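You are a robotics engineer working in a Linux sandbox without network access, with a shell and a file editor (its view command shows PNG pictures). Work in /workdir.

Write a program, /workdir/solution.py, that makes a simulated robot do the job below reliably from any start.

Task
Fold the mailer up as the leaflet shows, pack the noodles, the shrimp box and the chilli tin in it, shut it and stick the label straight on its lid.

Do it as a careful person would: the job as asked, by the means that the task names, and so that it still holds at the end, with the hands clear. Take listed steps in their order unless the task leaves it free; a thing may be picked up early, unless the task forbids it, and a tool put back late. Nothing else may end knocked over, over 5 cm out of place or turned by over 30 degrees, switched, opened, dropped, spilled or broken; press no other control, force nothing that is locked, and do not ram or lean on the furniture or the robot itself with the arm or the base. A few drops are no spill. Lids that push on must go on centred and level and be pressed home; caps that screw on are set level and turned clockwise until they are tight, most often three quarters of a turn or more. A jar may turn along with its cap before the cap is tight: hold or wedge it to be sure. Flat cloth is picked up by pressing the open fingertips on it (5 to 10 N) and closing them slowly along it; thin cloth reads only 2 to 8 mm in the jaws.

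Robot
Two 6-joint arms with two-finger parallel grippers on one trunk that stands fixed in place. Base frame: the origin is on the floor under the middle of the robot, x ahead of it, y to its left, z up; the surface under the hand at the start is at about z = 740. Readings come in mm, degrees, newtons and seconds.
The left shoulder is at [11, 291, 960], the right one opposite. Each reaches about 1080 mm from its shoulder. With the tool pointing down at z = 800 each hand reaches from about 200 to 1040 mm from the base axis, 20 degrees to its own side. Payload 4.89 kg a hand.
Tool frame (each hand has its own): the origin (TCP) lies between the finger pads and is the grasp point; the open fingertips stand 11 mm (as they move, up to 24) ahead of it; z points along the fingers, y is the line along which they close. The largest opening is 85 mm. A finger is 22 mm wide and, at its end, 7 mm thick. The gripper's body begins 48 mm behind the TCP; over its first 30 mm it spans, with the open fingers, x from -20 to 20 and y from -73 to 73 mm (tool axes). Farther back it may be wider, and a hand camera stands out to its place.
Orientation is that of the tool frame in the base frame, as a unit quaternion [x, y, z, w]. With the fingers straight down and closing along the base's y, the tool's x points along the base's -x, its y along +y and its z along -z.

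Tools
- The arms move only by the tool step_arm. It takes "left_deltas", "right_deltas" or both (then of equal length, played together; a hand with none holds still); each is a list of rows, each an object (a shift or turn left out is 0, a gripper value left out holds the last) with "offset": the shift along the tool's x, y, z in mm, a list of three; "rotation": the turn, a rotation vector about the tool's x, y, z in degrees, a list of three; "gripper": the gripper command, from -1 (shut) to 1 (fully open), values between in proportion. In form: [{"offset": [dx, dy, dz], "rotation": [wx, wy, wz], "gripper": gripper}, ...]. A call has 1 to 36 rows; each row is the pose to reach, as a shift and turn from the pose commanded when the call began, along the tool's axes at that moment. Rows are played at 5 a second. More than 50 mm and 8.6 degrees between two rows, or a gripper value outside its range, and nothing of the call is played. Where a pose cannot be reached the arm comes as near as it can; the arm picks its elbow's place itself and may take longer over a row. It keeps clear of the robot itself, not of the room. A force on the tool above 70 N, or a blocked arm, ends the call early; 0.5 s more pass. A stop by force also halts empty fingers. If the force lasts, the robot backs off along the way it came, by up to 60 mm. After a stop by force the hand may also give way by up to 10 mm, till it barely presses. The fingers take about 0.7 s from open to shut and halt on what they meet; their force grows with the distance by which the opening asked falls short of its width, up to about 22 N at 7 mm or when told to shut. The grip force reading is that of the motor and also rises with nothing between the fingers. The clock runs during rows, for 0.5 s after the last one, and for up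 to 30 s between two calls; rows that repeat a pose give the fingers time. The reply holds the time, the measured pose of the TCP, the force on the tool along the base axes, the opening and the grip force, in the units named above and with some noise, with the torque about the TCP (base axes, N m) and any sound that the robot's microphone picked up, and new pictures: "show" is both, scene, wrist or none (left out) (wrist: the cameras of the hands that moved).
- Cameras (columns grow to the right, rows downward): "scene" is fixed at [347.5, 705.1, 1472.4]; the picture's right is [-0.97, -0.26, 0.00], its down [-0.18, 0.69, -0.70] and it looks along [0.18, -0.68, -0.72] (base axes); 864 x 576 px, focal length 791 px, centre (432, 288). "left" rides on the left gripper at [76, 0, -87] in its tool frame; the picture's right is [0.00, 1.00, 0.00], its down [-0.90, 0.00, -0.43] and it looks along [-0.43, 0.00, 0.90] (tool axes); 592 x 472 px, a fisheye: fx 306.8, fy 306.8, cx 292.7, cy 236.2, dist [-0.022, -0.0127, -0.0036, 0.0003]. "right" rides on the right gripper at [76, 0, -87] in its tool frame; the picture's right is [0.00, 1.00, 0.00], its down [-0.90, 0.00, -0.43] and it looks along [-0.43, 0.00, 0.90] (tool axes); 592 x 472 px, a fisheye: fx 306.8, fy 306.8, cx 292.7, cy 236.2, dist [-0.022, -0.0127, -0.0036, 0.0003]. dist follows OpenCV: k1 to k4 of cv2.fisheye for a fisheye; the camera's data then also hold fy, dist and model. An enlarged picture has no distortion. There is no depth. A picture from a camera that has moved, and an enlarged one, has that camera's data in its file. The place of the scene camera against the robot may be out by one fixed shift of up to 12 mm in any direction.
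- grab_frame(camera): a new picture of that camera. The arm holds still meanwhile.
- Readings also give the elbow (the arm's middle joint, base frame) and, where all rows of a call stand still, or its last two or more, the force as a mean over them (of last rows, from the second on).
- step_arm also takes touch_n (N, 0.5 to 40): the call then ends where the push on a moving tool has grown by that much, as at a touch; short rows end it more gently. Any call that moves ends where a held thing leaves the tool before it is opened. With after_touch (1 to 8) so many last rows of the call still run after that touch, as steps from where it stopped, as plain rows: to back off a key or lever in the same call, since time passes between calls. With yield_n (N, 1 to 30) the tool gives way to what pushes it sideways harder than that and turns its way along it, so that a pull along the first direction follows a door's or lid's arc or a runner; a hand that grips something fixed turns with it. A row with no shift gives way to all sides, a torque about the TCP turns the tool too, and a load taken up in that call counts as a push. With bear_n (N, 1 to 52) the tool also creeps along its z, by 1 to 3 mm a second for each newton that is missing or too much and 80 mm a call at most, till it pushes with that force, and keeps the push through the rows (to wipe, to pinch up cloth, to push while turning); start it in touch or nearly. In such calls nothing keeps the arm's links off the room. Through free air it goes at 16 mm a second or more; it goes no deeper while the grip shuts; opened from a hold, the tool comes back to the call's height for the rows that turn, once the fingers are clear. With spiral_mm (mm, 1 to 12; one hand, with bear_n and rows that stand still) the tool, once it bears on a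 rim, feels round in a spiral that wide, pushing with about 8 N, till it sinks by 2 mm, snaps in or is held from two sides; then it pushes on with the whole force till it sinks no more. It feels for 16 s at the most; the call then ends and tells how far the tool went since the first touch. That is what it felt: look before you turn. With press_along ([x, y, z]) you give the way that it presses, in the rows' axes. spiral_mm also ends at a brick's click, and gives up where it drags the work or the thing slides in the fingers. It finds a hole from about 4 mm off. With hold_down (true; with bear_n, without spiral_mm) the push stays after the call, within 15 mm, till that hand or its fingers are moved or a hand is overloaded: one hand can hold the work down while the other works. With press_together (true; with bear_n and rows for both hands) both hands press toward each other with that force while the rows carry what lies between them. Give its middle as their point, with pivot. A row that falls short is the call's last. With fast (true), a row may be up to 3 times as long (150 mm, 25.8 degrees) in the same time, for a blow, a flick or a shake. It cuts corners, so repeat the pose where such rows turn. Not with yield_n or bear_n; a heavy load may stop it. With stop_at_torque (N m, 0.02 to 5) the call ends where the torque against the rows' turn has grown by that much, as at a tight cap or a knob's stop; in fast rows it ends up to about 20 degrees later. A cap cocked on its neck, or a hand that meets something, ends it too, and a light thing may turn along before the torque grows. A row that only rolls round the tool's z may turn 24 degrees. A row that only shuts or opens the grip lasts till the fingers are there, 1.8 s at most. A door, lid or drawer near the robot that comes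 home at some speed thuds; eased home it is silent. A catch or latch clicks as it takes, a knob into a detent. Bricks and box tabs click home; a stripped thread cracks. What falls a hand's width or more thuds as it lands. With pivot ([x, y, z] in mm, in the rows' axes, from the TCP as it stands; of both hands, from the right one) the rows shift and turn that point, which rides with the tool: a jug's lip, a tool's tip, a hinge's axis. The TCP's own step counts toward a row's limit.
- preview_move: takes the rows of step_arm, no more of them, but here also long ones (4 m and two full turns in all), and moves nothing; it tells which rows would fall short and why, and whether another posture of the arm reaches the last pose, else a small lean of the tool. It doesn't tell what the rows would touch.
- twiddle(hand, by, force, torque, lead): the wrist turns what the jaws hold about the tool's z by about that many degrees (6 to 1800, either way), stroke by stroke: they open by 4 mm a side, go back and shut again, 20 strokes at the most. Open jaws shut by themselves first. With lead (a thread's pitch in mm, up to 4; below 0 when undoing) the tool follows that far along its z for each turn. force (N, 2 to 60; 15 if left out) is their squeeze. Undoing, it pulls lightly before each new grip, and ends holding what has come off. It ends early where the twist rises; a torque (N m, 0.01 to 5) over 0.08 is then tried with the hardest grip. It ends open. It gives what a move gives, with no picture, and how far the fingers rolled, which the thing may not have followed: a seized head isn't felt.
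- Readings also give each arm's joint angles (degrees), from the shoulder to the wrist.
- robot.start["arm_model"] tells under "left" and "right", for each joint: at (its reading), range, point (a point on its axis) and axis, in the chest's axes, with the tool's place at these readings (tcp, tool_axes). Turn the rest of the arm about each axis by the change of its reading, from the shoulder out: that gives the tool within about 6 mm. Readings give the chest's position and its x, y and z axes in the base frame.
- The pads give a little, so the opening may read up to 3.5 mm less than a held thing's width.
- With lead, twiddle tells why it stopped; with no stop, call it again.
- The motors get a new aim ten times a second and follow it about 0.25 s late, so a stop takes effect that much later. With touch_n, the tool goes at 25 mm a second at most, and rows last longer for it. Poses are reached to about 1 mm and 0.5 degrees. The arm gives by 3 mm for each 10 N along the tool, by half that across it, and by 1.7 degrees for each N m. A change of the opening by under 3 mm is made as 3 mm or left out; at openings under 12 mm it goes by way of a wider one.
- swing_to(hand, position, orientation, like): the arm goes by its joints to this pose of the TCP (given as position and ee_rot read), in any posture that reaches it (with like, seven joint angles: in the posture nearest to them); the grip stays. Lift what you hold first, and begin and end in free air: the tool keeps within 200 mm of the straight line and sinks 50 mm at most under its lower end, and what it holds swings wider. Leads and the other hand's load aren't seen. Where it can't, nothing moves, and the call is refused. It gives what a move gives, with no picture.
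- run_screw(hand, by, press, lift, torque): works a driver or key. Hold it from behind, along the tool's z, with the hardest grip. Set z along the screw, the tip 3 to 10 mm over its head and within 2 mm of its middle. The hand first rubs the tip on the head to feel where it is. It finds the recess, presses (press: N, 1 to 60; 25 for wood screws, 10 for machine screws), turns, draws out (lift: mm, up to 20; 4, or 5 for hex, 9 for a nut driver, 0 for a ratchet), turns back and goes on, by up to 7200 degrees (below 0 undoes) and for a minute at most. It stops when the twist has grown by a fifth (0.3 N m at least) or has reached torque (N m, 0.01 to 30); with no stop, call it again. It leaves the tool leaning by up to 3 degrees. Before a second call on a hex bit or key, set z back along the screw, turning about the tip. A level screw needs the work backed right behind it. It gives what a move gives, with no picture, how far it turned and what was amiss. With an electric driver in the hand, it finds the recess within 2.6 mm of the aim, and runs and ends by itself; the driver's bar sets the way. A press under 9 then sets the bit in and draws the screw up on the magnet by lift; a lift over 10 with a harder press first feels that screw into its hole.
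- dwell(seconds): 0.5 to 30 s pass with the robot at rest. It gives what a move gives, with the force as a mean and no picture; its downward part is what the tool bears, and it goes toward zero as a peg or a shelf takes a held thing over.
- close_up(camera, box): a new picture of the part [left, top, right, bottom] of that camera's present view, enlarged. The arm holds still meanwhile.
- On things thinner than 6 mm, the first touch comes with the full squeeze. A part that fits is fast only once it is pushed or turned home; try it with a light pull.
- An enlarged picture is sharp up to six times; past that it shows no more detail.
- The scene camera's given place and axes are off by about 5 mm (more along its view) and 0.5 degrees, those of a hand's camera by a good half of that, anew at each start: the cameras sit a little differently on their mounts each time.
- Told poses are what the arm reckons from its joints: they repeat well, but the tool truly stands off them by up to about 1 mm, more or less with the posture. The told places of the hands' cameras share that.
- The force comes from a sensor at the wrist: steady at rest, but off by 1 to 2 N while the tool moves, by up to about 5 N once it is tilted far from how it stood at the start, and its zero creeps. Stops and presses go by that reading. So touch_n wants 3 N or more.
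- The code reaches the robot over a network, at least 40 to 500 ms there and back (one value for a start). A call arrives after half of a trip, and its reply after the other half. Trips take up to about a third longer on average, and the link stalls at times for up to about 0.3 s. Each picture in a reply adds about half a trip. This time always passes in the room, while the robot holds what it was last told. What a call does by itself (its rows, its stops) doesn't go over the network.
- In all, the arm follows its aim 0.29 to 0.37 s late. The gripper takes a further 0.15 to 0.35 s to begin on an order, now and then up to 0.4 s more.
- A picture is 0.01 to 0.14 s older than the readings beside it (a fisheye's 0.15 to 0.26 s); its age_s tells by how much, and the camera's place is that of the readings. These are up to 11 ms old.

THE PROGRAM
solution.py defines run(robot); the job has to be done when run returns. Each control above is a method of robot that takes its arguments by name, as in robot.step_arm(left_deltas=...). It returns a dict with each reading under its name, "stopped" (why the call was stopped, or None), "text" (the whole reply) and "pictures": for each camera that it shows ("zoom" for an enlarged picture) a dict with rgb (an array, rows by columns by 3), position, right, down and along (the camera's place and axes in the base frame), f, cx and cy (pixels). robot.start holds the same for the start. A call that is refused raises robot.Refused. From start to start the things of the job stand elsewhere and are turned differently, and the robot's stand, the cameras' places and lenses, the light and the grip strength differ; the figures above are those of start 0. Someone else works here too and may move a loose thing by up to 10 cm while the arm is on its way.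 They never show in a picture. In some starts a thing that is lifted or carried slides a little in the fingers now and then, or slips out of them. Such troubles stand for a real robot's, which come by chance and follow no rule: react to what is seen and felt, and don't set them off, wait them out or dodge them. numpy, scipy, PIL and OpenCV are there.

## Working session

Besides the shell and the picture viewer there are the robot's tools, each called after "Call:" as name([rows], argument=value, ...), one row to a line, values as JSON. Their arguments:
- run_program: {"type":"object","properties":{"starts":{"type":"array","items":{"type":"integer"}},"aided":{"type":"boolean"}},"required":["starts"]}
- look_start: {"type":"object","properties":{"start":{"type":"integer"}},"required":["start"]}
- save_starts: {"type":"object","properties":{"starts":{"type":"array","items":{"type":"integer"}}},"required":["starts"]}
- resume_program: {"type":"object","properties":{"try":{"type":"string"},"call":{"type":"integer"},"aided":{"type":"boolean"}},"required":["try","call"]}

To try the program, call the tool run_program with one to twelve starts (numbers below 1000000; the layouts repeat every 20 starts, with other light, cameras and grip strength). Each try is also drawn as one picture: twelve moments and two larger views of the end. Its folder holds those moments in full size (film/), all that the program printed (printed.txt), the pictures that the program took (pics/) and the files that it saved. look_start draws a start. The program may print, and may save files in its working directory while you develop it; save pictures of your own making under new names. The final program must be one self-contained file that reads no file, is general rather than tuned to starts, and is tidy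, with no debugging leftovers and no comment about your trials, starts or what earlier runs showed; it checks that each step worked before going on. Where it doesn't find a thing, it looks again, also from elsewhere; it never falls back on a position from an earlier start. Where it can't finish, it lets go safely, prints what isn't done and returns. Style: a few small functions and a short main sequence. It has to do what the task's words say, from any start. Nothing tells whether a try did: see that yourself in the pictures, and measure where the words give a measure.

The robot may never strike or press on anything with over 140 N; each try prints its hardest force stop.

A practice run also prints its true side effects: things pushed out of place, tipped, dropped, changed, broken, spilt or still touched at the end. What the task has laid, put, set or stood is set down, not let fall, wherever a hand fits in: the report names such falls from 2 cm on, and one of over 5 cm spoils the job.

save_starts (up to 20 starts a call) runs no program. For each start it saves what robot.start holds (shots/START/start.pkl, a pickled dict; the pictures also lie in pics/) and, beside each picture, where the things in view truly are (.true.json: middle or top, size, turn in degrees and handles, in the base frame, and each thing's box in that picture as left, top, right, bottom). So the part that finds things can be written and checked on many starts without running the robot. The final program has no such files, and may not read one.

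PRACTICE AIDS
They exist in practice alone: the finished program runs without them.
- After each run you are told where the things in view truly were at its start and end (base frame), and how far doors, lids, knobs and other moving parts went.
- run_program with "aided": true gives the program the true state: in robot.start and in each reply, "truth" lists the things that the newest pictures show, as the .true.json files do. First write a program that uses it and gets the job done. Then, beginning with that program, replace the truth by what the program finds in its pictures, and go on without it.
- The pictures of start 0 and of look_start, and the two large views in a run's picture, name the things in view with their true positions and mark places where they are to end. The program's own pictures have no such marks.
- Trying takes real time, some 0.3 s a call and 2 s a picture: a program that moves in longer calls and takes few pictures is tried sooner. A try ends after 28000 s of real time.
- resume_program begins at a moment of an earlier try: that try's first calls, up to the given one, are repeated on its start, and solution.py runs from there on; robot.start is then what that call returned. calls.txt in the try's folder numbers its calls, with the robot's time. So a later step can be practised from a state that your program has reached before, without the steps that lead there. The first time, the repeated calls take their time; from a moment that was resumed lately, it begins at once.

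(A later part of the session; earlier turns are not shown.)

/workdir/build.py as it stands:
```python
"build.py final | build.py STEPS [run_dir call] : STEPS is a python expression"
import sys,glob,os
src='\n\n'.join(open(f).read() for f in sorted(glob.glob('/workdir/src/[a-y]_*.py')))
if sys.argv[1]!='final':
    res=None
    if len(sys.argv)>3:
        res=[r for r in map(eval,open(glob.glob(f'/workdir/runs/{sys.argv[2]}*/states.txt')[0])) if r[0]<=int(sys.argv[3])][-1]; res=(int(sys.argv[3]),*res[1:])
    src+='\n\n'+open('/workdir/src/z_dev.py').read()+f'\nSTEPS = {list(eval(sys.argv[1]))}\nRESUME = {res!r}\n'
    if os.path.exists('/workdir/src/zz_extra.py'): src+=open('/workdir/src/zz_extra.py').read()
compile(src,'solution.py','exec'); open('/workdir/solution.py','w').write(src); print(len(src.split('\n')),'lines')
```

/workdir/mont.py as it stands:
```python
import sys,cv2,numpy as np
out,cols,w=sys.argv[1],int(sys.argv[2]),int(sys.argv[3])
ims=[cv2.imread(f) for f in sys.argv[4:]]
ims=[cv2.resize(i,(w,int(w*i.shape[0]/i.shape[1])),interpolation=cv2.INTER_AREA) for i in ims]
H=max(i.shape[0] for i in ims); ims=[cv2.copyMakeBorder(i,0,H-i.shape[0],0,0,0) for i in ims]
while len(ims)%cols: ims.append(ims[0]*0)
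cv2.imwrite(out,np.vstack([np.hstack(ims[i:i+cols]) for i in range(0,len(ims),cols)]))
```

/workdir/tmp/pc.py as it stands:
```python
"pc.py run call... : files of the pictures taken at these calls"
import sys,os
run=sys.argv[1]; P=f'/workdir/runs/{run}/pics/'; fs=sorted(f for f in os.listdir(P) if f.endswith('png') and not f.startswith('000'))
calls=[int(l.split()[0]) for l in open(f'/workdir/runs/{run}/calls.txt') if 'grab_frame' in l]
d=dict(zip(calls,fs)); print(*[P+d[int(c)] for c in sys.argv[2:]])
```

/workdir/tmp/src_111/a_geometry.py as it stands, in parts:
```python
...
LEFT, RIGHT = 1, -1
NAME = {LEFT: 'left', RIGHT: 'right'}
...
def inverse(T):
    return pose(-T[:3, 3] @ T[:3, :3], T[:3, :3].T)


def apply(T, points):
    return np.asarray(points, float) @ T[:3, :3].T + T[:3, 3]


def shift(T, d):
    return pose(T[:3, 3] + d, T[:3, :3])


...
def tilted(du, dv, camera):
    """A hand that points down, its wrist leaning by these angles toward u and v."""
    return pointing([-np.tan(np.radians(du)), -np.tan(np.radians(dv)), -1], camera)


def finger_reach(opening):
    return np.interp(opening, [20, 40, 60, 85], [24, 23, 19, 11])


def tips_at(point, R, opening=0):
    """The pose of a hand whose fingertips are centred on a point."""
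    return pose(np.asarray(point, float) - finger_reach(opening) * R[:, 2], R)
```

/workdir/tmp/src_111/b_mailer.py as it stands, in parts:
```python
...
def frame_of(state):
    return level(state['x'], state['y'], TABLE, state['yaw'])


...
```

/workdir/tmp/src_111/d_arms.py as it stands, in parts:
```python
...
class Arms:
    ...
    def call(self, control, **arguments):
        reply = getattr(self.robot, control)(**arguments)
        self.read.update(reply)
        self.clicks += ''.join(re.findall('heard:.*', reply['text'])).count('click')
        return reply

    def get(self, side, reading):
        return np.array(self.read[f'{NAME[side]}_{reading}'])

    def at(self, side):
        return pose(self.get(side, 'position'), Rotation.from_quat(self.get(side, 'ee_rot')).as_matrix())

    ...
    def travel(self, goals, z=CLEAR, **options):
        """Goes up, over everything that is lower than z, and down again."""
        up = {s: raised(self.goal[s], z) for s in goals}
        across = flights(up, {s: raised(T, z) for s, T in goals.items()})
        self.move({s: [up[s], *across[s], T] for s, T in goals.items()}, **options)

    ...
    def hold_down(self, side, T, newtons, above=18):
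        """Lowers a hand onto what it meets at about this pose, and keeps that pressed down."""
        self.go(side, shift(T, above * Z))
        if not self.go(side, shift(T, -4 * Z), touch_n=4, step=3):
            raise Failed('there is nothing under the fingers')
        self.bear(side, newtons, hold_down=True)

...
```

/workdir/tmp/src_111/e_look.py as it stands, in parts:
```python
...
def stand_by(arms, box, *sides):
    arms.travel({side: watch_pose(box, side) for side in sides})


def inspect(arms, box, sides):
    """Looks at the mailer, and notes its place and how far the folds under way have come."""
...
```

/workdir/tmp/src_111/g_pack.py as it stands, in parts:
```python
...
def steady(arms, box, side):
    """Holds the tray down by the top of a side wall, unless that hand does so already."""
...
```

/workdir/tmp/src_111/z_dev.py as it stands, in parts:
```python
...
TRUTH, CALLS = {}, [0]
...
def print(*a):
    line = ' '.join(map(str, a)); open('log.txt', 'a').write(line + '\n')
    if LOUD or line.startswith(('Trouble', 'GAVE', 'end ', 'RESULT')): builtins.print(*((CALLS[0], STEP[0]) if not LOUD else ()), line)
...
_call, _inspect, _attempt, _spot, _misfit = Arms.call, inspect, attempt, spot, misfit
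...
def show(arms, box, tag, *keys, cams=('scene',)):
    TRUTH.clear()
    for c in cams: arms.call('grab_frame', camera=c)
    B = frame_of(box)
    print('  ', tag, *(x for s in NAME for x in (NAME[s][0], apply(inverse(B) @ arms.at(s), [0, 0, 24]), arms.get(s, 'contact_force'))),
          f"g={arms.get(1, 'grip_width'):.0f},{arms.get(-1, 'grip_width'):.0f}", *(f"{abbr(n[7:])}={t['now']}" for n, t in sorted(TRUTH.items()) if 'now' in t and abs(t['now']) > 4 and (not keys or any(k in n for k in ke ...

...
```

```bash
cd /workdir && cat runs/113_start148/log.txt | cut -c1-200
```

```text
== survey () call 0 t 0.0
  spot 6 label [534.1 470.7 815.   -1.   86.8] [ 2.1  2.7 -0. ]
  spot 6 noodles [ 554.  -298.   750.    -2.     0.9] [-2.  1.  1.]
  spot 6 shrimp box [ 470.  -289.   750.    -6.     0.9] [ 1. -2.  2.]
  spot 6 chilli tin [ 380. -286.  750.    0.    1.] [-1. -1.  5.]
  plan [ 285. -204.  410.] mounts [[1.1, -1.4, -0.1, 0.0, -0.0, 0.2], [1.1, 1.2, -0.6, 0.2, -0.3, 0.3]]
== fold_front [285  86] call 7 t 13.2
  see 10 [441.8  51.6 -26.3] err [ 1.8  0.6 -0.3] mf 0.000/1 0.3s
  see 19 [408.9  81.4  -6.5] err [ 0.9 -0.6 -0.5] mf 0.004/2 0.6s
  see 22 [399.9  86.5  -2.1] err [ 1.9  0.5 -0.1] mf 0.010/1 0.3s
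  see 25 [397.9  87.   -1.1] err [ 1.9  0.  -1.1] mf 0.009/1 0.3s
  see 28 [397.3  87.6  -0.6] err [ 1.3  0.6 -0.6] mf 0.000/1 0.1s
  see 40 [398.4  86.9  -0.2] err [ 1.4  0.9 -0.2] mf 0.000/1 0.5s FW=89/88.2 LFE=-37/-34.8 RFE=-36/-34.8
== fold_back [470] call 40 t 82.8
  see 42 [398.3  87.4  -0.3] err [ 1.3  1.4 -0.3] mf 0.000/1 0.2s
  see 58 [468.7  87.1  -0.8] err [-1.3  1.1  0.2] mf 0.000/1 0.4s tip=15/? BW=15/? FW=83/83.3
  see 60 [469.2  87.1  -0.7] err [-0.8  1.1  0.3] mf 0.000/1 0.2s
  see 64 [469.1  86.8  -0.8] err [1.1 0.8 0.2] mf 0.000/1 0.2s BW=14/13.8
  see 72 [470.8  86.4  -2.1] err [ 1.8  0.4 -0.1] mf 0.007/1 0.6s tip=0/? BW=38/? flap=1/?
  see 74 [471.3  86.   -1.9] err [2.3 0.  0.1] mf 0.008/1 0.2s
  see 78 [471.2  85.9  -1.9] err [ 2.2 -0.1  0.1] mf 0.008/1 0.2s BW=37/37.0
  see 90 [469.2  86.8  -1.7] err [ 1.2  0.8 -0.7] mf 0.000/1 0.7s BW=88/? FW=81/? LBE=-23/-22.3 RBE=-22/-22.3
== fold_side [ -1 470  86] call 90 t 216.6
  see 92 [469.3  87.5  -1.8] err [ 1.3  1.5 -0.8] mf 0.001/1 0.3s
  see 97 [468.   85.3  -0.4] err [ 1.   0.3 -0.4] mf 0.000/1 0.2s
    stop 121 stopped in row 3 (right hand): the held thing left the tool; the commanded pose is now the measured 
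     127 heard: click, click
  see 135 [468.9  81.3  -1.1] err [ 0.9  0.3 -0.1] mf 0.001/1 0.6s BW=88/? FW=91/?
== fold_side [  1 470   0] call 135 t 317.9
  see 137 [468.4  81.2  -1.2] err [ 0.4  0.2 -0.2] mf 0.002/1 0.2s
  see 142 [471.3  -1.1  -0.2] err [ 1.3 -0.1 -0.2] mf 0.002/1 0.3s
     179 heard: click, click
  see 187 [472.2  -0.3  -0.1] err [ 1.2  0.7 -0.1] mf 0.000/1 0.6s BW=90/? FW=91/?
== place_tray [500. 103.] call 187 t 426.4
  see 189 [472.6  -0.1   0.1] err [1.6 0.9 0.1] mf 0.000/1 0.3s
  see 197 [499.8 103.1  -0.5] err [ 1.8  1.1 -0.5] mf 0.000/1 0.5s
  see 200 [499.8 102.8  -0.5] err [ 1.8  0.8 -0.5] mf 0.000/1 0.5s
  see 201 [499.7 102.2  -0.4] err [ 1.7  0.2 -0.4] mf 0.000/1 0.3s
  see 202 [500.3 103.6  -0.9] err [ 2.3  1.6 -0.9] mf 0.000/1 0.3s
  see 205 [500.8 103.1  -1.1] err [ 2.8  1.1 -1.1] mf 0.000/1 0.3s
  see 209 [500.8 103.   -0.8] err [ 1.8  1.  -0.8] mf 0.000/1 0.2s
   steady l [-16.  101.   65.4] [-2.4 -1.2 34.6] r [   1.6 -164.5  346.9] [ 0.   0.2 -0.3] g=67,30
  see 212 [500.9 103.   -0.8] err [ 1.9  1.  -0.8] mf 0.000/1 0.2s
   later l [-15.9 101.   65.4] [-1.9 -1.5 34.5] r [   1.3 -164.5  346.9] [ 0.1  0.1 -0.3] g=67,30
    stop 214 stopped in row 3 (left hand): the held thing left the tool; the commanded pose is now the measured o
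  see 217 [500.  102.9  -0.5] err [ 1.   0.9 -0.5] mf 0.000/1 0.5s
  see 218 [500.  102.4  -0.2] err [ 1.   0.4 -0.2] mf 0.000/1 0.3s
  see 219 [500.8 103.4  -0.9] err [ 1.8  1.4 -0.9] mf 0.000/1 0.3s
  see 222 [500.5 102.2  -0.3] err [ 1.5  0.2 -0.3] mf 0.000/1 0.3s
  see 226 [500.4 103.1  -0.1] err [ 1.4  1.1 -0.1] mf 0.000/1 0.3s
   steady l [ -0.6 166.8 346.9] [ 0.7 -1.  -1. ] r [ -17.6 -101.    65. ] [-3.5 -0.9 32.2] g=60,68
  see 229 [500.7 103.3  -0.3] err [ 1.7  1.3 -0.3] mf 0.000/1 0.3s
   later l [ -1.7 166.5 346.9] [ 0.7 -1.2 -1.2] r [ -17.2 -101.5   63.8] [-3.6 -2.  32.9] g=60,69
end call 230 t 498.6
```

```bash
cd /workdir && grep grab_frame runs/112_start148/calls.txt | awk '{printf "%s(%s) ",$1,$2}'; echo; echo;  grep grab_frame runs/113_start148/calls.txt | awk '{printf "%s(%s) ",$1,$2}'; echo; cat tmp/sv3.py | head -30; cat tmp/masks.py | head -30
```

```text
2(2.9) 3(3.2) 5(9.9) 6(10.2) 9(18.8) 10(19.0) 18(36.4) 19(36.7) 21(39.5) 22(39.8) 24(42.2) 25(42.5) 28(51.7) 39(86.6) 40(86.9) 42(92.3) 57(122.9) 58(123.2) 60(129.9) 64(136.5) 71(164.8) 72(165.0) 74(168.5) 78(175.2) 89(218.3) 90(218.6) 92(222.7) 97(229.2) 134(318.3) 135(318.6) 137(322.0) 142(329.7) 177(409.1) 178(409.4) 180(413.1) 187(425.0) 188(425.3) 191(430.8) 195(437.5) 197(442.4) 198(443.1) 212(475.3) 216(482.0) 219(488.3) 220(489.1) 233(519.0) 237(525.5) 239(530.4) 240(530.7) 256(559.3) 257(559.6) 260(564.6) 264(571.4) 266(573.9) 269(579.8) 271(581.5) 272(581.8) 285(611.1) 289(617.7) 298(639.6) 299(639.9) 302(645.2) 306(652.7) 315(673.5) 316(673.8) 319(679.4) 323(686.2) 333(704.7) 336(709.8) 340(716.9) 348(739.1) 349(739.3) 352(744.9) 356(751.8) 357(752.4) 360(761.3) 402(845.1) 

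2(2.9) 3(3.1) 5(9.1) 6(9.3) 9(17.1) 10(17.3) 18(34.6) 19(34.9) 21(37.7) 22(37.9) 24(40.2) 25(40.5) 28(49.5) 39(83.0) 40(83.2) 42(88.6) 57(119.4) 58(119.6) 60(125.8) 64(132.4) 71(161.9) 72(162.2) 74(165.6) 78(172.3) 89(216.8) 90(217.0) 92(221.2) 97(227.7) 134(318.1) 135(318.3) 137(321.7) 142(329.1) 186(426.6) 187(426.8) 189(430.4) 196(442.6) 197(442.9) 199(445.0) 200(445.3) 201(446.0) 202(446.6) 205(451.3) 209(458.1) 210(458.6) 212(469.5) 213(470.0) 216(473.9) 217(474.2) 218(475.0) 219(475.5) 222(480.5) 226(487.3) 227(487.8) 229(498.7) 230(499.3) 
import sys; sys.path.insert(0,'/workdir/tmp')
from sv import *
from multiprocessing import Pool
def job(d):
    cv2.setNumThreads(1)
    R=list(map(eval,open(d+'/states.txt'))); b=R[0][2]['box']
    vs=[withfingers(f'{d}/pics/{p}.png') for p in ('002_left','003_right')]
    rng=np.random.default_rng(int(d.split('start')[1])); out=[]
    for i in range(5):
        g={'x':500,'y':0,'yaw':0} if i==0 else {'x':b['x']+rng.uniform(-140,140),'y':b['y']+rng.uniform(-140,140),'yaw':b['yaw']+rng.uniform(-45,45)}
        t=time.process_time()
        try: f=fit_mailer(vs,[g],play); ok=abs(f['x']-b['x'])+abs(f['y']-b['y'])<10 and abs(f['yaw']-b['yaw'])<2
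        except Failed: ok=None
        out.append(f'{ok}/{time.process_time()-t:.0f}')
    return os.path.basename(d)+' '+' '.join(out)
ds=[d for d in sorted(glob.glob('/workdir/runs/10[69]*'))]
with Pool(4) as p: print('\n'.join(p.map(job,ds)))
import sys,json,glob,cv2,numpy as np
sys.path.insert(0,'/workdir')
ns={}
exec('\n\n'.join(open(f).read() for f in sorted(glob.glob('/workdir/src/[a-y]_*.py'))),ns)
globals().update(ns)
def load(f,mounts={}):
    d=json.load(open(f.replace('.png','.json'))); d['rgb']=cv2.imread(f)[...,::-1].copy()
    return View(LEFT if 'left' in f else RIGHT,d,mounts)
def panel(f):
    v=load(f); im=cv2.imread(f); m=np.zeros_like(im); m[...,1]=v.green*255; m[...,2]=v.wood*255
    return np.hstack([im,m])
if __name__=='__main__':
    cv2.imwrite(sys.argv[1],np.vstack([panel(f) for f in sys.argv[2:]]))
```

```bash
cd /workdir && tail -1 runs/113_start148/states.txt | sed 's/^(197,/(188,/' > runs/112_start148/states.txt && cut -c1-40 runs/112_start148/states.txt && cat > src/zz_extra.py <<'E'

LOUD = True
def EXTRA(arms, box):
    for side in (LEFT, RIGHT):
        stand_by(arms, box, LEFT, RIGHT); inspect(arms, box, NAME)
        steady(arms, box, side)
        for i in range(5):
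            show(arms, box, 'steady', NAME[side] + ' wall top', NAME[side] + ' outer', NAME[side] + ' inner')
            arms.call('dwell', seconds=12)
        inspect(arms, box, [-side])
E
python build.py '[]' 112_start148 188
```

```text
(188, 'place_tray', {'plan': [285.0, -20
1486 lines
```

Call:
resume_program(try="112_start148", call=188, aided=true)

```text
start 148: the program ran to its end; ended at 588 s after 44 calls; force stops 0; side effects: kit box right side is still touched; kit box right roll is still touched; picture: runs/114_start148/film.png
truly, at the start (base frame, mm): mailer middle [440.0, 51.0, 741.0], turned -116.0 degrees; noodles middle [556.0, -299.0, 758.0], turned -93.0 degrees; mailer inside top [444.0, 49.0, 743.0], turned -116.0 degrees; shrimp box middle [469.0, -287.0, 758.0], turned -98.0 degrees; chilli tin middle [381.0, -285.0, 758.0], turned -95.0 degrees; label middle [532.0, 468.0, 815.0], turned -91.0 degrees; mailer right lid wing middle [565.0, -137.0, 741.0], turned to 0.0 degrees (shut 90.0, open 0.0); goods board middle [468.0, -292.0, 745.0], turned -95.0 degrees; label feeder middle [569.0, 467.0, 777.0], turned -91.0 degrees; mailer left inner wall middle [534.0, 243.0, 741.0], turned to 0.0 degrees (shut 90.0, open 0.0); mailer tuck flap middle [698.0, -75.0, 741.0], turned to -0.0 degrees (shut 90.0, open 0.0); mailer left wall top middle [517.0, 208.0, 741.0], turned to 0.0 degrees (shut 90.0, open 0.0); mailer left back ear middle [581.0, 119.0, 741.0], turned to 0.0 degrees (shut 90.0, open 0.0); mailer lid middle [615.0, -35.0, 741.0], turned to -0.0 degrees (shut 90.0, open 0.0); mailer right back ear middle [473.0, -102.0, 741.0], turned to 0.0 degrees (shut 90.0, open 0.0); mailer left lid wing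 middle [665.0, 68.0, 741.0], turned to 0.0 degrees (shut 90.0, open 0.0)
truly, at the end (base frame, mm): mailer middle [500.0, 103.0, 741.0], turned -90.0 degrees; noodles middle [556.0, -299.0, 758.0], turned -93.0 degrees; mailer inside top [504.0, 103.0, 743.0], turned -90.0 degrees; shrimp box middle [469.0, -287.0, 758.0], turned -98.0 degrees; chilli tin middle [381.0, -285.0, 758.0], turned -95.0 degrees; label middle [532.0, 468.0, 815.0], turned -91.0 degrees; mailer right wall top middle [500.0, 9.0, 814.0], turned to 93.0 degrees (shut 90.0, open 0.0); mailer right outer wall middle [500.0, 5.0, 778.0], turned to 90.3 degrees (shut 90.0, open 0.0); mailer right inner wall middle [500.0, 12.0, 778.0], turned to 86.4 degrees (shut 90.0, open 0.0); mailer right lid wing middle [562.0, -11.0, 875.0], turned to 1.0 degrees (shut 90.0, open 0.0); mailer front wall middle [439.0, 103.0, 778.0], turned to 90.3 degrees (shut 90.0, open 0.0); mailer back wall middle [562.0, 103.0, 778.0], turned to 89.6 degrees (shut 90.0, open 0.0); mailer lid middle [562.0, 103.0, 874.0], turned to -0.1 degrees (shut 90.0, open 0.0); mailer tuck flap middle [563.0, 103.0, 967.0], turned to 0.9 degrees (shut 90.0, open 0.0); mailer left wall top middle [500.0, 199.0, 814.0], turned to 93.2 degrees (shut 90.0, open 0.0); mailer left inner wall middle [500.0, 195.0, 778.0], turned to 86.2 degrees (shut 90.0, open 0.0)
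truly, parts that move: mailer right lid wing turns from 90 (shut) to 0 (open) degrees: 0 at the start, 0 to 1 on the way, 1 at the end; mailer left inner wall turns from 90 (shut) to 0 (open) degrees: 0 at the start, 0 to 99.7 on the way, 86.2 at the end; mailer tuck flap turns from 90 (shut) to 0 (open) degrees: -0 at the start, -0 to 2.4 on the way, 0.9 at the end; mailer left wall top turns from 90 (shut) to 0 (open) degrees: 0 at the start, 0 to 98.4 on the way, 93.2 at the end; mailer left back ear turns from 90 (shut) to 0 (open) degrees: 0 at the start, -43.4 to 172 on the way, 89.6 at the end; mailer lid turns from 90 (shut) to 0 (open) degrees: -0 at the start, -3.1 to 9.3 on the way, -0.1 at the end; mailer right back ear turns from 90 (shut) to 0 (open) degrees: 0 at the start, -43.4 to 162.6 on the way, 89.6 at the end; mailer left lid wing turns from 90 (shut) to 0 (open) degrees: 0 at the start, 0 to 0.3 on the way, 0.2 at the end
  see 192 [499.9 103.5  -0.1] err [ 1.9  0.5 -0.1] mf 0.000/1 0.5s
  see 195 [500.7 104.1  -0.7] err [ 2.7  1.1 -0.7] mf 0.000/1 0.3s
  see 199 [500.7 103.8  -0.4] err [ 1.7  0.8 -0.4] mf 0.001/1 0.2s
   steady l [-16.7 100.7  65.6] [-1.2 -1.5 33.8] r [  -0.2 -165.6  346.5] [ 0.2 -0.4  0.1] g=67,30 LIW=86.2 LOW=89.6 LWT=93.2
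   steady l [-16.6 100.7  65.6] [-1.4 -1.6 33.2] r [  -0.2 -165.6  346.4] [ 0.3 -0.3  0. ] g=67,30 LIW=86.2 LOW=89.6 LWT=93.2
   steady l [-16.5 100.8  65.6] [-1.3 -1.3 33.3] r [  -0.2 -165.6  346.4] [-0.1 -0.3 -0.1] g=67,30 LIW=86.2 LOW=89.6 LWT=93.2
   steady l [-16.4 100.8  65.5] [-1.3 -1.2 32.9] r [  -0.2 -165.6  346.4] [ 0.2 -0.4 -0.1] g=67,30 LIW=86.2 LOW=89.6 LWT=93.2
   steady l [-16.3 100.8  65.5] [-0.9 -1.3 33. ] r [  -0.2 -165.6  346.4] [ 0.  -0.2  0.1] g=67,30 LIW=86.2 LOW=89.6 LWT=93.2
  see 210 [501.3 103.7  -0.4] err [ 2.3  0.7 -0.4] mf 0.000/1 0.2s
    stop 211 stopped in row 3 (left hand): the held thing left the tool; the commanded pose is now the measured o
  see 214 [500.5 103.3  -0.1] err [ 1.5  0.3 -0.1] mf 0.000/1 0.6s
  see 217 [500.8 102.6   0.1] err [ 1.8 -0.4  0.1] mf 0.000/1 0.3s
  see 221 [501.1 104.1   0.1] err [2.1 1.1 0.1] mf 0.000/1 0.2s
   steady l [ -0.1 165.3 346.6] [ 0.  -1.2 -0.5] r [ -17.9 -101.5   64.8] [-3.6 -0.4 30.7] g=60,67 RIW=86.4 ROW=90.3 RWT=93.0
   steady l [ -0.2 165.3 346.6] [ 0.4 -1.2 -0.6] r [ -17.8 -101.8   63.8] [-3.4 -2.2 33.5] g=60,68 RIW=86.4 ROW=90.3 RWT=93.0
   steady l [ -0.1 165.3 346.6] [ 0.4 -0.9 -0.8] r [ -17.6 -101.8   63.7] [-3.1 -2.1 33.5] g=60,68 RIW=86.4 ROW=90.3 RWT=93.0
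   steady l [ -0.1 165.3 346.6] [ 0.  -0.7 -0.5] r [ -17.5 -101.8   63.6] [-3.  -2.5 33.1] g=60,68 RIW=86.4 ROW=90.3 RWT=93.0
   steady l [ -0.1 165.3 346.6] [ 0.5 -0.7 -0.3] r [ -17.3 -101.9   63.5] [-3.1 -3.9 33.6] g=60,69 RIW=86.4 ROW=90.3 RWT=93.0
  see 232 [501.8 104.5  -0. ] err [ 1.8  1.5 -0. ] mf 0.000/1 0.3s
end call 232 t 587.5
```

```bash
cd /workdir && cat > src/zz_extra.py <<'E'

LOUD = True
def EXTRA(arms, box):
    side = LEFT
    show(arms, box, 'steady', NAME[side] + ' wall top', NAME[side] + ' outer', NAME[side] + ' inner')
    inspect(arms, box, [RIGHT])
    for i in range(4):
        show(arms, box, 'steady', NAME[side] + ' wall top', NAME[side] + ' outer', NAME[side] + ' inner')
        arms.call('dwell', seconds=10)
    inspect(arms, box, [-side])
E
python build.py '[]' 112_start148 194; python mont.py tmp/o.png 4 480 $(python tmp/pc.py 112_start148 191 195 212 216 233 237 260 264); sed -n 186,215p runs/112_start148/calls.txt | tr '\n' ';'
```

```text
1486 lines
186 424.8 s step_arm;187 425.0 s grab_frame;188 425.3 s grab_frame;189 427.4 s step_arm;190 430.6 s step_arm;191 430.8 s grab_frame;192 432.3 s step_arm;193 434.7 s step_arm;194 437.3 s step_arm;195 437.5 s grab_frame;196 442.2 s step_arm;197 442.4 s grab_frame;198 443.1 s grab_frame;199 444.3 s step_arm;200 448.7 s step_arm;201 451.3 s step_arm;202 452.3 s step_arm;203 454.1 s step_arm;204 455.5 s step_arm;205 457.2 s step_arm;206 461.2 s step_arm;207 465.7 s step_arm;208 468.2 s step_arm;209 469.8 s step_arm;210 472.2 s step_arm;211 475.2 s step_arm;212 475.3 s grab_frame;213 476.8 s step_arm;214 479.1 s step_arm;215 481.7 s step_arm;
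```

Call:
resume_program(try="112_start148", call=194, aided=true)

```text
start 148: the program ran to its end; ended at 483 s after 12 calls; force stops 0; side effects: none; picture: runs/115_start148/film.png
truly, at the start (base frame, mm): mailer middle [440.0, 51.0, 741.0], turned -116.0 degrees; noodles middle [556.0, -299.0, 758.0], turned -93.0 degrees; mailer inside top [444.0, 49.0, 743.0], turned -116.0 degrees; shrimp box middle [469.0, -287.0, 758.0], turned -98.0 degrees; chilli tin middle [381.0, -285.0, 758.0], turned -95.0 degrees; label middle [532.0, 468.0, 815.0], turned -91.0 degrees; mailer right lid wing middle [565.0, -137.0, 741.0], turned to 0.0 degrees (shut 90.0, open 0.0); goods board middle [468.0, -292.0, 745.0], turned -95.0 degrees; label feeder middle [569.0, 467.0, 777.0], turned -91.0 degrees; mailer left inner wall middle [534.0, 243.0, 741.0], turned to 0.0 degrees (shut 90.0, open 0.0); mailer tuck flap middle [698.0, -75.0, 741.0], turned to -0.0 degrees (shut 90.0, open 0.0); mailer left wall top middle [517.0, 208.0, 741.0], turned to 0.0 degrees (shut 90.0, open 0.0); mailer left back ear middle [581.0, 119.0, 741.0], turned to 0.0 degrees (shut 90.0, open 0.0); mailer lid middle [615.0, -35.0, 741.0], turned to -0.0 degrees (shut 90.0, open 0.0); mailer right back ear middle [473.0, -102.0, 741.0], turned to 0.0 degrees (shut 90.0, open 0.0); mailer left lid wing middle [665.0, 68.0, 741.0], turned to 0.0 degrees (shut 90.0, open 0.0)
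truly, at the end (base frame, mm): mailer middle [498.0, 96.0, 741.0], turned -89.0 degrees; noodles middle [556.0, -299.0, 758.0], turned -93.0 degrees; mailer inside top [502.0, 96.0, 743.0], turned -89.0 degrees; shrimp box middle [469.0, -287.0, 758.0], turned -98.0 degrees; chilli tin middle [381.0, -285.0, 758.0], turned -95.0 degrees; label middle [532.0, 468.0, 815.0], turned -91.0 degrees; mailer left wall top middle [497.0, 191.0, 814.0], turned to 93.1 degrees (shut 90.0, open 0.0); mailer left outer wall middle [497.0, 195.0, 778.0], turned to 89.6 degrees (shut 90.0, open 0.0); mailer left inner wall middle [497.0, 188.0, 778.0], turned to 86.3 degrees (shut 90.0, open 0.0); mailer left lid wing middle [559.0, 212.0, 875.0], turned to 0.2 degrees (shut 90.0, open 0.0); mailer front wall middle [437.0, 95.0, 778.0], turned to 90.3 degrees (shut 90.0, open 0.0); mailer back wall middle [560.0, 97.0, 778.0], turned to 89.6 degrees (shut 90.0, open 0.0); mailer lid middle [561.0, 97.0, 874.0], turned to -0.1 degrees (shut 90.0, open 0.0); mailer right inner wall middle [500.0, 5.0, 778.0], turned to 86.4 degrees (shut 90.0, open 0.0); mailer right wall top middle [500.0, 1.0, 814.0], turned to 93.1 degrees (shut 90.0, open 0.0); mailer tuck flap middle [561.0, 97.0, 967.0], turned to 0.9 degrees (shut 90.0, open 0.0)
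truly, parts that move: mailer right lid wing turns from 90 (shut) to 0 (open) degrees: 0 at the start, 0 to 1 on the way, 1 at the end; mailer left inner wall turns from 90 (shut) to 0 (open) degrees: 0 at the start, 0 to 86.3 on the way, 86.3 at the end; mailer tuck flap turns from 90 (shut) to 0 (open) degrees: -0 at the start, -0 to 0.9 on the way, 0.9 at the end; mailer left wall top turns from 90 (shut) to 0 (open) degrees: 0 at the start, 0 to 93.2 on the way, 93.1 at the end; mailer left back ear turns from 90 (shut) to 0 (open) degrees: 0 at the start, 0 to 0 on the way, 0 at the end; mailer lid turns from 90 (shut) to 0 (open) degrees: -0 at the start, -0.1 to -0 on the way, -0.1 at the end; mailer right back ear turns from 90 (shut) to 0 (open) degrees: 0 at the start, 0 to 0 on the way, 0 at the end; mailer left lid wing turns from 90 (shut) to 0 (open) degrees: 0 at the start, 0 to 0.2 on the way, 0.2 at the end
   steady l [-15.6 102.9  64.5] [-2.5 -0.6 35.6] r [  -1.2 -166.1  349.4] [0.1 0.  0.1] g=68,30 LIW=86.2 LOW=89.6 LWT=93.2
  see 197 [501.  103.3  -0.5] err [ 2.   0.3 -0.5] mf 0.000/1 0.2s
   steady l [-16.8 102.7  64.5] [-2.5 -0.6 35.6] r [  -2.3 -166.3  349.4] [0.1 0.  0.1] g=68,30 LIW=86.2 LOW=89.6 LWT=93.2
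   steady l [-16.6 102.9  63.4] [-2.1  0.  32.3] r [  -2.2 -166.2  349.4] [ 0.1  0.  -0.2] g=68,30 LIW=86.2 LOW=89.7 LWT=93.2
   steady l [-17.6 101.8  38.3] [ 0.8 -1.5 -0.3] r [  -1.8 -166.2  349. ] [ 0.5 -0.2  0. ] g=60,30 LIW=86.3 LOW=89.6 LWT=93.1
   steady l [-17.9 101.6  38.2] [ 1.1 -1.6 -0.1] r [  -1.8 -166.3  349. ] [ 0.2 -0.3 -0.4] g=60,30 LIW=86.3 LOW=89.6 LWT=93.1
  see 206 [500.5  95.9   0.2] err [ 2.5 -0.1 -0.8] mf 0.000/1 0.2s
end call 206 t 483.1
```

View /workdir/tmp/o.png

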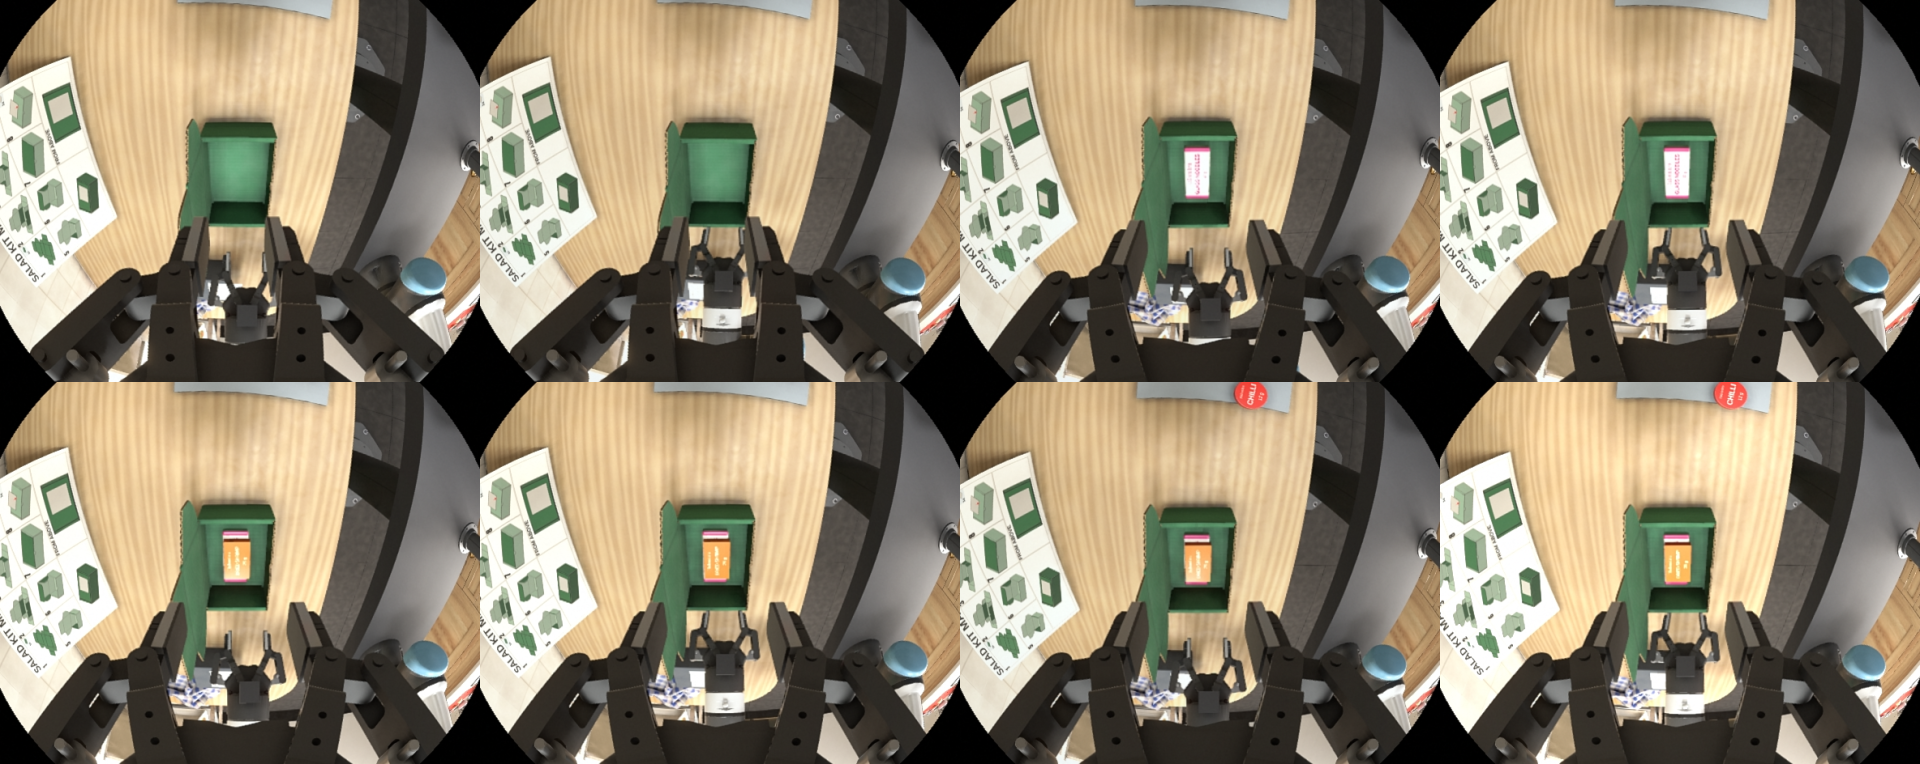

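```bash
cd /workdir && cat > src/zz_extra.py <<'E'

LOUD = True
def EXTRA(arms, box):
    for side in (LEFT, RIGHT):
        for v in (96, 99, 102, 104):
            stand_by(arms, box, LEFT, RIGHT); _inspect(arms, box, NAME)
            R = tilted(0, side * 25, side * Y)
            tips = tips_at((-18, side * v, 72), R, 60)
            arms.travel({side: frame_of(box) @ shift(tips, 70 * Z)}, grip=60)
            TRUTH.clear(); arms.call('grab_frame', camera='scene')
            a, b = (np.array(TRUTH[f'mailer {s} wall top']['centre']) for s in ('left', 'right')) if all(f'mailer {s} wall top' in TRUTH for s in ('left', 'right')) else (None, None)
            print('v', v, 'box', np.array([box['x'], box['y'], box['yaw']]), a, b)
            arms.hold_down(side, frame_of(box) @ tips, 35)
            for i in range(3):
                B = frame_of(box)
                print('    ', apply(inverse(B) @ arms.at(side), [0, 0, 19]), arms.get(side, 'contact_force'), arms.get(side, 'grip_width'))
                arms.call('dwell', seconds=25)
E
python build.py '[]' 112_start148 188
```

```text
1493 lines
```

Call:
resume_program(try="112_start148", call=188, aided=true)

```text
start 148: the program ran to its end; ended at 1149 s after 92 calls; force stops 0; side effects: kit box right side is still touched; kit box right roll is still touched; picture: runs/116_start148/film.png
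truly, at the start (base frame, mm): mailer middle [440.0, 51.0, 741.0], turned -116.0 degrees; noodles middle [556.0, -299.0, 758.0], turned -93.0 degrees; mailer inside top [444.0, 49.0, 743.0], turned -116.0 degrees; shrimp box middle [469.0, -287.0, 758.0], turned -98.0 degrees; chilli tin middle [381.0, -285.0, 758.0], turned -95.0 degrees; label middle [532.0, 468.0, 815.0], turned -91.0 degrees; mailer right lid wing middle [565.0, -137.0, 741.0], turned to 0.0 degrees (shut 90.0, open 0.0); goods board middle [468.0, -292.0, 745.0], turned -95.0 degrees; label feeder middle [569.0, 467.0, 777.0], turned -91.0 degrees; mailer left inner wall middle [534.0, 243.0, 741.0], turned to 0.0 degrees (shut 90.0, open 0.0); mailer tuck flap middle [698.0, -75.0, 741.0], turned to -0.0 degrees (shut 90.0, open 0.0); mailer left wall top middle [517.0, 208.0, 741.0], turned to 0.0 degrees (shut 90.0, open 0.0); mailer left back ear middle [581.0, 119.0, 741.0], turned to 0.0 degrees (shut 90.0, open 0.0); mailer lid middle [615.0, -35.0, 741.0], turned to -0.0 degrees (shut 90.0, open 0.0); mailer right back ear middle [473.0, -102.0, 741.0], turned to 0.0 degrees (shut 90.0, open 0.0); mailer left lid wing middle [665.0, 68.0, 741.0], turned to 0.0 degrees (shut 90.0, open 0.0)
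truly, at the end (base frame, mm): mailer middle [507.0, 98.0, 741.0], turned -91.0 degrees; noodles middle [556.0, -299.0, 758.0], turned -93.0 degrees; mailer inside top [511.0, 98.0, 743.0], turned -91.0 degrees; shrimp box middle [469.0, -287.0, 758.0], turned -98.0 degrees; chilli tin middle [381.0, -285.0, 758.0], turned -95.0 degrees; label middle [532.0, 468.0, 815.0], turned -91.0 degrees; mailer right wall top middle [506.0, 4.0, 814.0], turned to 92.7 degrees (shut 90.0, open 0.0); mailer right outer wall middle [505.0, 0.0, 778.0], turned to 90.3 degrees (shut 90.0, open 0.0); mailer right inner wall middle [506.0, 7.0, 778.0], turned to 86.7 degrees (shut 90.0, open 0.0); mailer right lid wing middle [567.0, -17.0, 875.0], turned to 0.9 degrees (shut 90.0, open 0.0); mailer front wall middle [445.0, 99.0, 778.0], turned to 90.2 degrees (shut 90.0, open 0.0); mailer back wall middle [568.0, 97.0, 778.0], turned to 89.8 degrees (shut 90.0, open 0.0); mailer lid middle [569.0, 97.0, 874.0], turned to 0.0 degrees (shut 90.0, open 0.0); mailer tuck flap middle [568.0, 97.0, 967.0], turned to 0.8 degrees (shut 90.0, open 0.0); mailer left wall top middle [508.0, 193.0, 814.0], turned to 92.8 degrees (shut 90.0, open 0.0); mailer left inner wall middle [508.0, 190.0, 778.0], turned to 86.6 degrees (shut 90.0, open 0.0)
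truly, parts that move: mailer right lid wing turns from 90 (shut) to 0 (open) degrees: 0 at the start, 0 to 1 on the way, 0.9 at the end; mailer left inner wall turns from 90 (shut) to 0 (open) degrees: 0 at the start, 0 to 86.6 on the way, 86.6 at the end; mailer tuck flap turns from 90 (shut) to 0 (open) degrees: -0 at the start, -0 to 0.9 on the way, 0.8 at the end; mailer left wall top turns from 90 (shut) to 0 (open) degrees: 0 at the start, 0 to 93.2 on the way, 92.8 at the end; mailer left back ear turns from 90 (shut) to 0 (open) degrees: 0 at the start, 0 to 0 on the way, 0 at the end; mailer lid turns from 90 (shut) to 0 (open) degrees: -0 at the start, -0.1 to -0 on the way, 0 at the end; mailer right back ear turns from 90 (shut) to 0 (open) degrees: 0 at the start, 0 to 0 on the way, 0 at the end; mailer left lid wing turns from 90 (shut) to 0 (open) degrees: 0 at the start, 0 to 0.2 on the way, 0.2 at the end
v 96 box [499.9 103.6  -0.2] [498. 198. 814.] [499.   8. 814.]
     [-16.8  95.8  73.7] [-2.8 -1.3 34.2] 67.2
     [-16.4  95.9  73.6] [-2.1 -1.4 33.7] 67.6
     [-16.2  95.9  73.4] [-1.4 -1.2 33.3] 67.6
    stop 201 stopped in row 3 (left hand): the held thing left the tool; the commanded pose is now the measured o
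v 99 box [501.2 102.5   0. ] [499. 197. 814.] [500.   7. 814.]
     [-15.6 100.1  66.2] [ 0.3  1.8 25. ] 71.6
     [-18.   99.5  41.3] [ 0.7 -1.2 -0.5] 59.6
     [-18.   99.5  41.3] [ 0.8 -0.9 -0.3] 59.6
v 102 box [502.9  91.8  -0. ] [501. 186. 814.] [502.  -4. 814.]
     [-16.7 102.4  69.2] [-2.3 -0.8 33.4] 68.8
     [-16.4 102.8  68. ] [-2.8  1.9 33. ] 68.0
     [-18.1 102.1  42.3] [ 1.1 -0.2  0.1] 59.6
v 104 box [503.3  84.8   0.4] [501. 178. 814.] [503. -12. 814.]
     [-18.1 104.3  43. ] [ 1.  -0.8  0.5] 59.6
     [-18.1 104.2  28.6] [ 1.2 -1.3  0.2] 59.6
     [-18.1 104.2  28.6] [ 1.1 -1.1  0.2] 59.6
v 96 box [503.8  79.    0.4] [502. 174. 814.] [504. -17. 814.]
     [-17.5 -95.1  74. ] [-4.3 -0.3 34.7] 67.6
     [-17.3 -95.   73.9] [-3.6 -0.4 34.2] 67.6
     [-17.  -95.1  73.8] [-3.1 -0.7 33.8] 67.6
    stop 246 stopped in row 3 (right hand): the held thing left the tool; the commanded pose is now the measured 
v 99 box [504.8  80.2   0.3] [503. 175. 814.] [505. -15. 814.]
     [-16.9 -99.   70.9] [-3.7 -1.4 32.2] 68.8
     [-18.1 -99.4  42.4] [ 0.  -0.4 -0.6] 60.0
     [-18.1 -99.4  42.4] [-0.1 -0.5 -0.5] 60.0
v 102 box [506.5  91.5  -0.3] [505. 186. 814.] [505.  -4. 814.]
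     [-17.  -99.9  71.2] [-4.4 -1.8 33.8] 68.0
     [ -16.8 -100.    71. ] [-4.  -1.9 33.7] 68.0
     [ -16.5 -100.    70.9] [-3.8 -2.1 33.4] 68.0
    stop 269 stopped in row 2 (right hand): the held thing left the tool; the commanded pose is now the measured 
v 104 box [506.6  98.   -0.8] [507. 193. 814.] [505.   2. 814.]
     [ -17.4 -103.4   69.2] [-2.8 -3.3 33.4] 66.8
     [ -17.2 -103.3   68.4] [-2.5 -2.6 34.2] 68.0
     [ -17.1 -103.3   68.3] [-2.1 -2.3 33.5] 68.0
end call 280 t 1149.0
```

```bash
cd /workdir && cat > src/zz_extra.py <<'E'

LOUD = True
def EXTRA(arms, box):
    for side in (LEFT, RIGHT):
        for v, g in ((97, 46), (99, 46), (101, 46), (103, 46), (105, 46)):
            stand_by(arms, box, LEFT, RIGHT); _inspect(arms, box, NAME)
            R = tilted(0, side * 25, side * Y)
            tips = tips_at((-18, side * v, 72), R, g)
            arms.travel({side: frame_of(box) @ shift(tips, 70 * Z)}, grip=g)
            arms.hold_down(side, frame_of(box) @ tips, 35)
            out = []
            for i in range(3):
                out += [apply(inverse(frame_of(box)) @ arms.at(side), [0, 0, finger_reach(g)])[1:], arms.get(side, 'contact_force')[1:], arms.get(side, 'grip_width')]
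                arms.call('dwell', seconds=25)
            print(v, g, *out)
E
python build.py '[]' 112_start148 188
```

```text
1491 lines
```

Call:
resume_program(try="112_start148", call=188)

```text
start 148: the program ran to its end; ended at 1326 s after 110 calls; force stops 0; side effects: kit box right side is still touched; kit box right roll is still touched; picture: runs/117_start148/film.png
truly, at the start (base frame, mm): mailer middle [440.0, 51.0, 741.0], turned -116.0 degrees; noodles middle [556.0, -299.0, 758.0], turned -93.0 degrees; mailer inside top [444.0, 49.0, 743.0], turned -116.0 degrees; shrimp box middle [469.0, -287.0, 758.0], turned -98.0 degrees; chilli tin middle [381.0, -285.0, 758.0], turned -95.0 degrees; label middle [532.0, 468.0, 815.0], turned -91.0 degrees; mailer right lid wing middle [565.0, -137.0, 741.0], turned to 0.0 degrees (shut 90.0, open 0.0); goods board middle [468.0, -292.0, 745.0], turned -95.0 degrees; label feeder middle [569.0, 467.0, 777.0], turned -91.0 degrees; mailer left inner wall middle [534.0, 243.0, 741.0], turned to 0.0 degrees (shut 90.0, open 0.0); mailer tuck flap middle [698.0, -75.0, 741.0], turned to -0.0 degrees (shut 90.0, open 0.0); mailer left wall top middle [517.0, 208.0, 741.0], turned to 0.0 degrees (shut 90.0, open 0.0); mailer left back ear middle [581.0, 119.0, 741.0], turned to 0.0 degrees (shut 90.0, open 0.0); mailer lid middle [615.0, -35.0, 741.0], turned to -0.0 degrees (shut 90.0, open 0.0); mailer right back ear middle [473.0, -102.0, 741.0], turned to 0.0 degrees (shut 90.0, open 0.0); mailer left lid wing middle [665.0, 68.0, 741.0], turned to 0.0 degrees (shut 90.0, open 0.0)
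truly, at the end (base frame, mm): mailer middle [511.0, 104.0, 742.0], turned -90.0 degrees; noodles middle [556.0, -299.0, 758.0], turned -93.0 degrees; mailer inside top [515.0, 104.0, 743.0], turned -90.0 degrees; shrimp box middle [469.0, -287.0, 758.0], turned -98.0 degrees; chilli tin middle [381.0, -285.0, 758.0], turned -95.0 degrees; label middle [532.0, 468.0, 815.0], turned -91.0 degrees; mailer right wall top middle [511.0, 9.0, 814.0], turned to 93.0 degrees (shut 90.0, open 0.0); mailer right outer wall middle [511.0, 5.0, 778.0], turned to 89.6 degrees (shut 90.0, open 0.0); mailer right inner wall middle [511.0, 12.0, 778.0], turned to 86.4 degrees (shut 90.0, open 0.0); mailer right lid wing middle [573.0, -11.0, 875.0], turned to 0.8 degrees (shut 90.0, open 0.0); mailer front wall middle [450.0, 104.0, 778.0], turned to 90.2 degrees (shut 90.0, open 0.0); mailer lid middle [573.0, 104.0, 875.0], turned to -0.1 degrees (shut 90.0, open 0.0); mailer back wall middle [573.0, 104.0, 778.0], turned to 89.8 degrees (shut 90.0, open 0.0); mailer tuck flap middle [573.0, 104.0, 967.0], turned to 0.7 degrees (shut 90.0, open 0.0); mailer left wall top middle [512.0, 199.0, 814.0], turned to 93.2 degrees (shut 90.0, open 0.0); mailer left inner wall middle [512.0, 195.0, 778.0], turned to 86.3 degrees (shut 90.0, open 0.0)
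truly, parts that move: mailer right lid wing turns from 90 (shut) to 0 (open) degrees: 0 at the start, 0 to 1 on the way, 0.8 at the end; mailer left inner wall turns from 90 (shut) to 0 (open) degrees: 0 at the start, 0 to 86.3 on the way, 86.3 at the end; mailer tuck flap turns from 90 (shut) to 0 (open) degrees: -0 at the start, -0 to 0.9 on the way, 0.7 at the end; mailer left wall top turns from 90 (shut) to 0 (open) degrees: 0 at the start, 0 to 93.3 on the way, 93.2 at the end; mailer left back ear turns from 90 (shut) to 0 (open) degrees: 0 at the start, 0 to 0 on the way, 0 at the end; mailer lid turns from 90 (shut) to 0 (open) degrees: -0 at the start, -0.1 to -0 on the way, -0.1 at the end; mailer right back ear turns from 90 (shut) to 0 (open) degrees: 0 at the start, 0 to 0 on the way, 0 at the end; mailer left lid wing turns from 90 (shut) to 0 (open) degrees: 0 at the start, 0 to 0.2 on the way, 0.1 at the end
97 46 [97.1 74.3] [-0.8 35.6] 51.2 [97.1 74.1] [-1.1 35. ] 51.2 [96.5 74.1] [-0.5 32.9] 51.2
    stop 200 stopped in row 3 (left hand): the held thing left the tool; the commanded pose is now the measured o
99 46 [99.8 73.3] [-1.3 33.7] 50.8 [99.8 73.1] [-1.3 35. ] 51.6 [99.8 73. ] [-0.9 34.9] 51.6
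    stop 211 stopped in row 3 (left hand): the held thing left the tool; the commanded pose is now the measured o
101 46 [100.6  72.1] [-1.7 35.4] 51.2 [100.7  72. ] [-1.1 34.6] 51.2 [100.7  72. ] [-0.9 34.6] 51.2
    stop 222 stopped in row 3 (left hand): the held thing left the tool; the commanded pose is now the measured o
103 46 [103.   71.3] [-0.8 35.5] 51.2 [103.   71.2] [-0.4 35.5] 51.6 [103.   71.1] [-0.2 34.9] 51.6
    stop 233 stopped in row 3 (left hand): the held thing left the tool; the commanded pose is now the measured o
105 46 [105.   70.3] [-0.5 35.1] 51.2 [105.1  70.2] [ 0.2 35.3] 51.2 [105.1  70.1] [-0.4 35.1] 51.2
    stop 244 stopped in row 3 (left hand): the held thing left the tool; the commanded pose is now the measured o
97 46 [-95.9  74.8] [-1.5 35.2] 51.6 [-95.7  74.7] [-1.4 34.8] 51.6 [-95.8  74.7] [-1.4 34.8] 51.6
    stop 255 stopped in row 3 (right hand): the held thing left the tool; the commanded pose is now the measured 
99 46 [-98.2  73.8] [-2.1 34.6] 51.6 [-98.2  73.8] [-2.  34.4] 51.6 [-98.2  73.7] [-1.9 34.1] 51.6
    stop 266 stopped in row 3 (right hand): the held thing left the tool; the commanded pose is now the measured 
101 46 [-100.5   72.4] [-0.3 34.8] 51.6 [-100.6   72.4] [-0.5 34.3] 51.6 [-100.6   72.3] [-0.9 33.8] 51.6
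    stop 277 stopped in row 3 (right hand): the held thing left the tool; the commanded pose is now the measured 
103 46 [-102.    72.1] [-0.9 33.6] 51.2 [-102.   72.] [-1.2 33.4] 51.2 [-101.8   71.8] [-1.6 34.8] 51.6
    stop 288 stopped in row 3 (right hand): the held thing left the tool; the commanded pose is now the measured 
105 46 [-103.9   70.7] [-0.3 33.4] 51.2 [-103.9   70.7] [-0.5 33.3] 51.2 [-104.    70.6] [-0.8 33.2] 51.2
end call 298 t 1325.7
```

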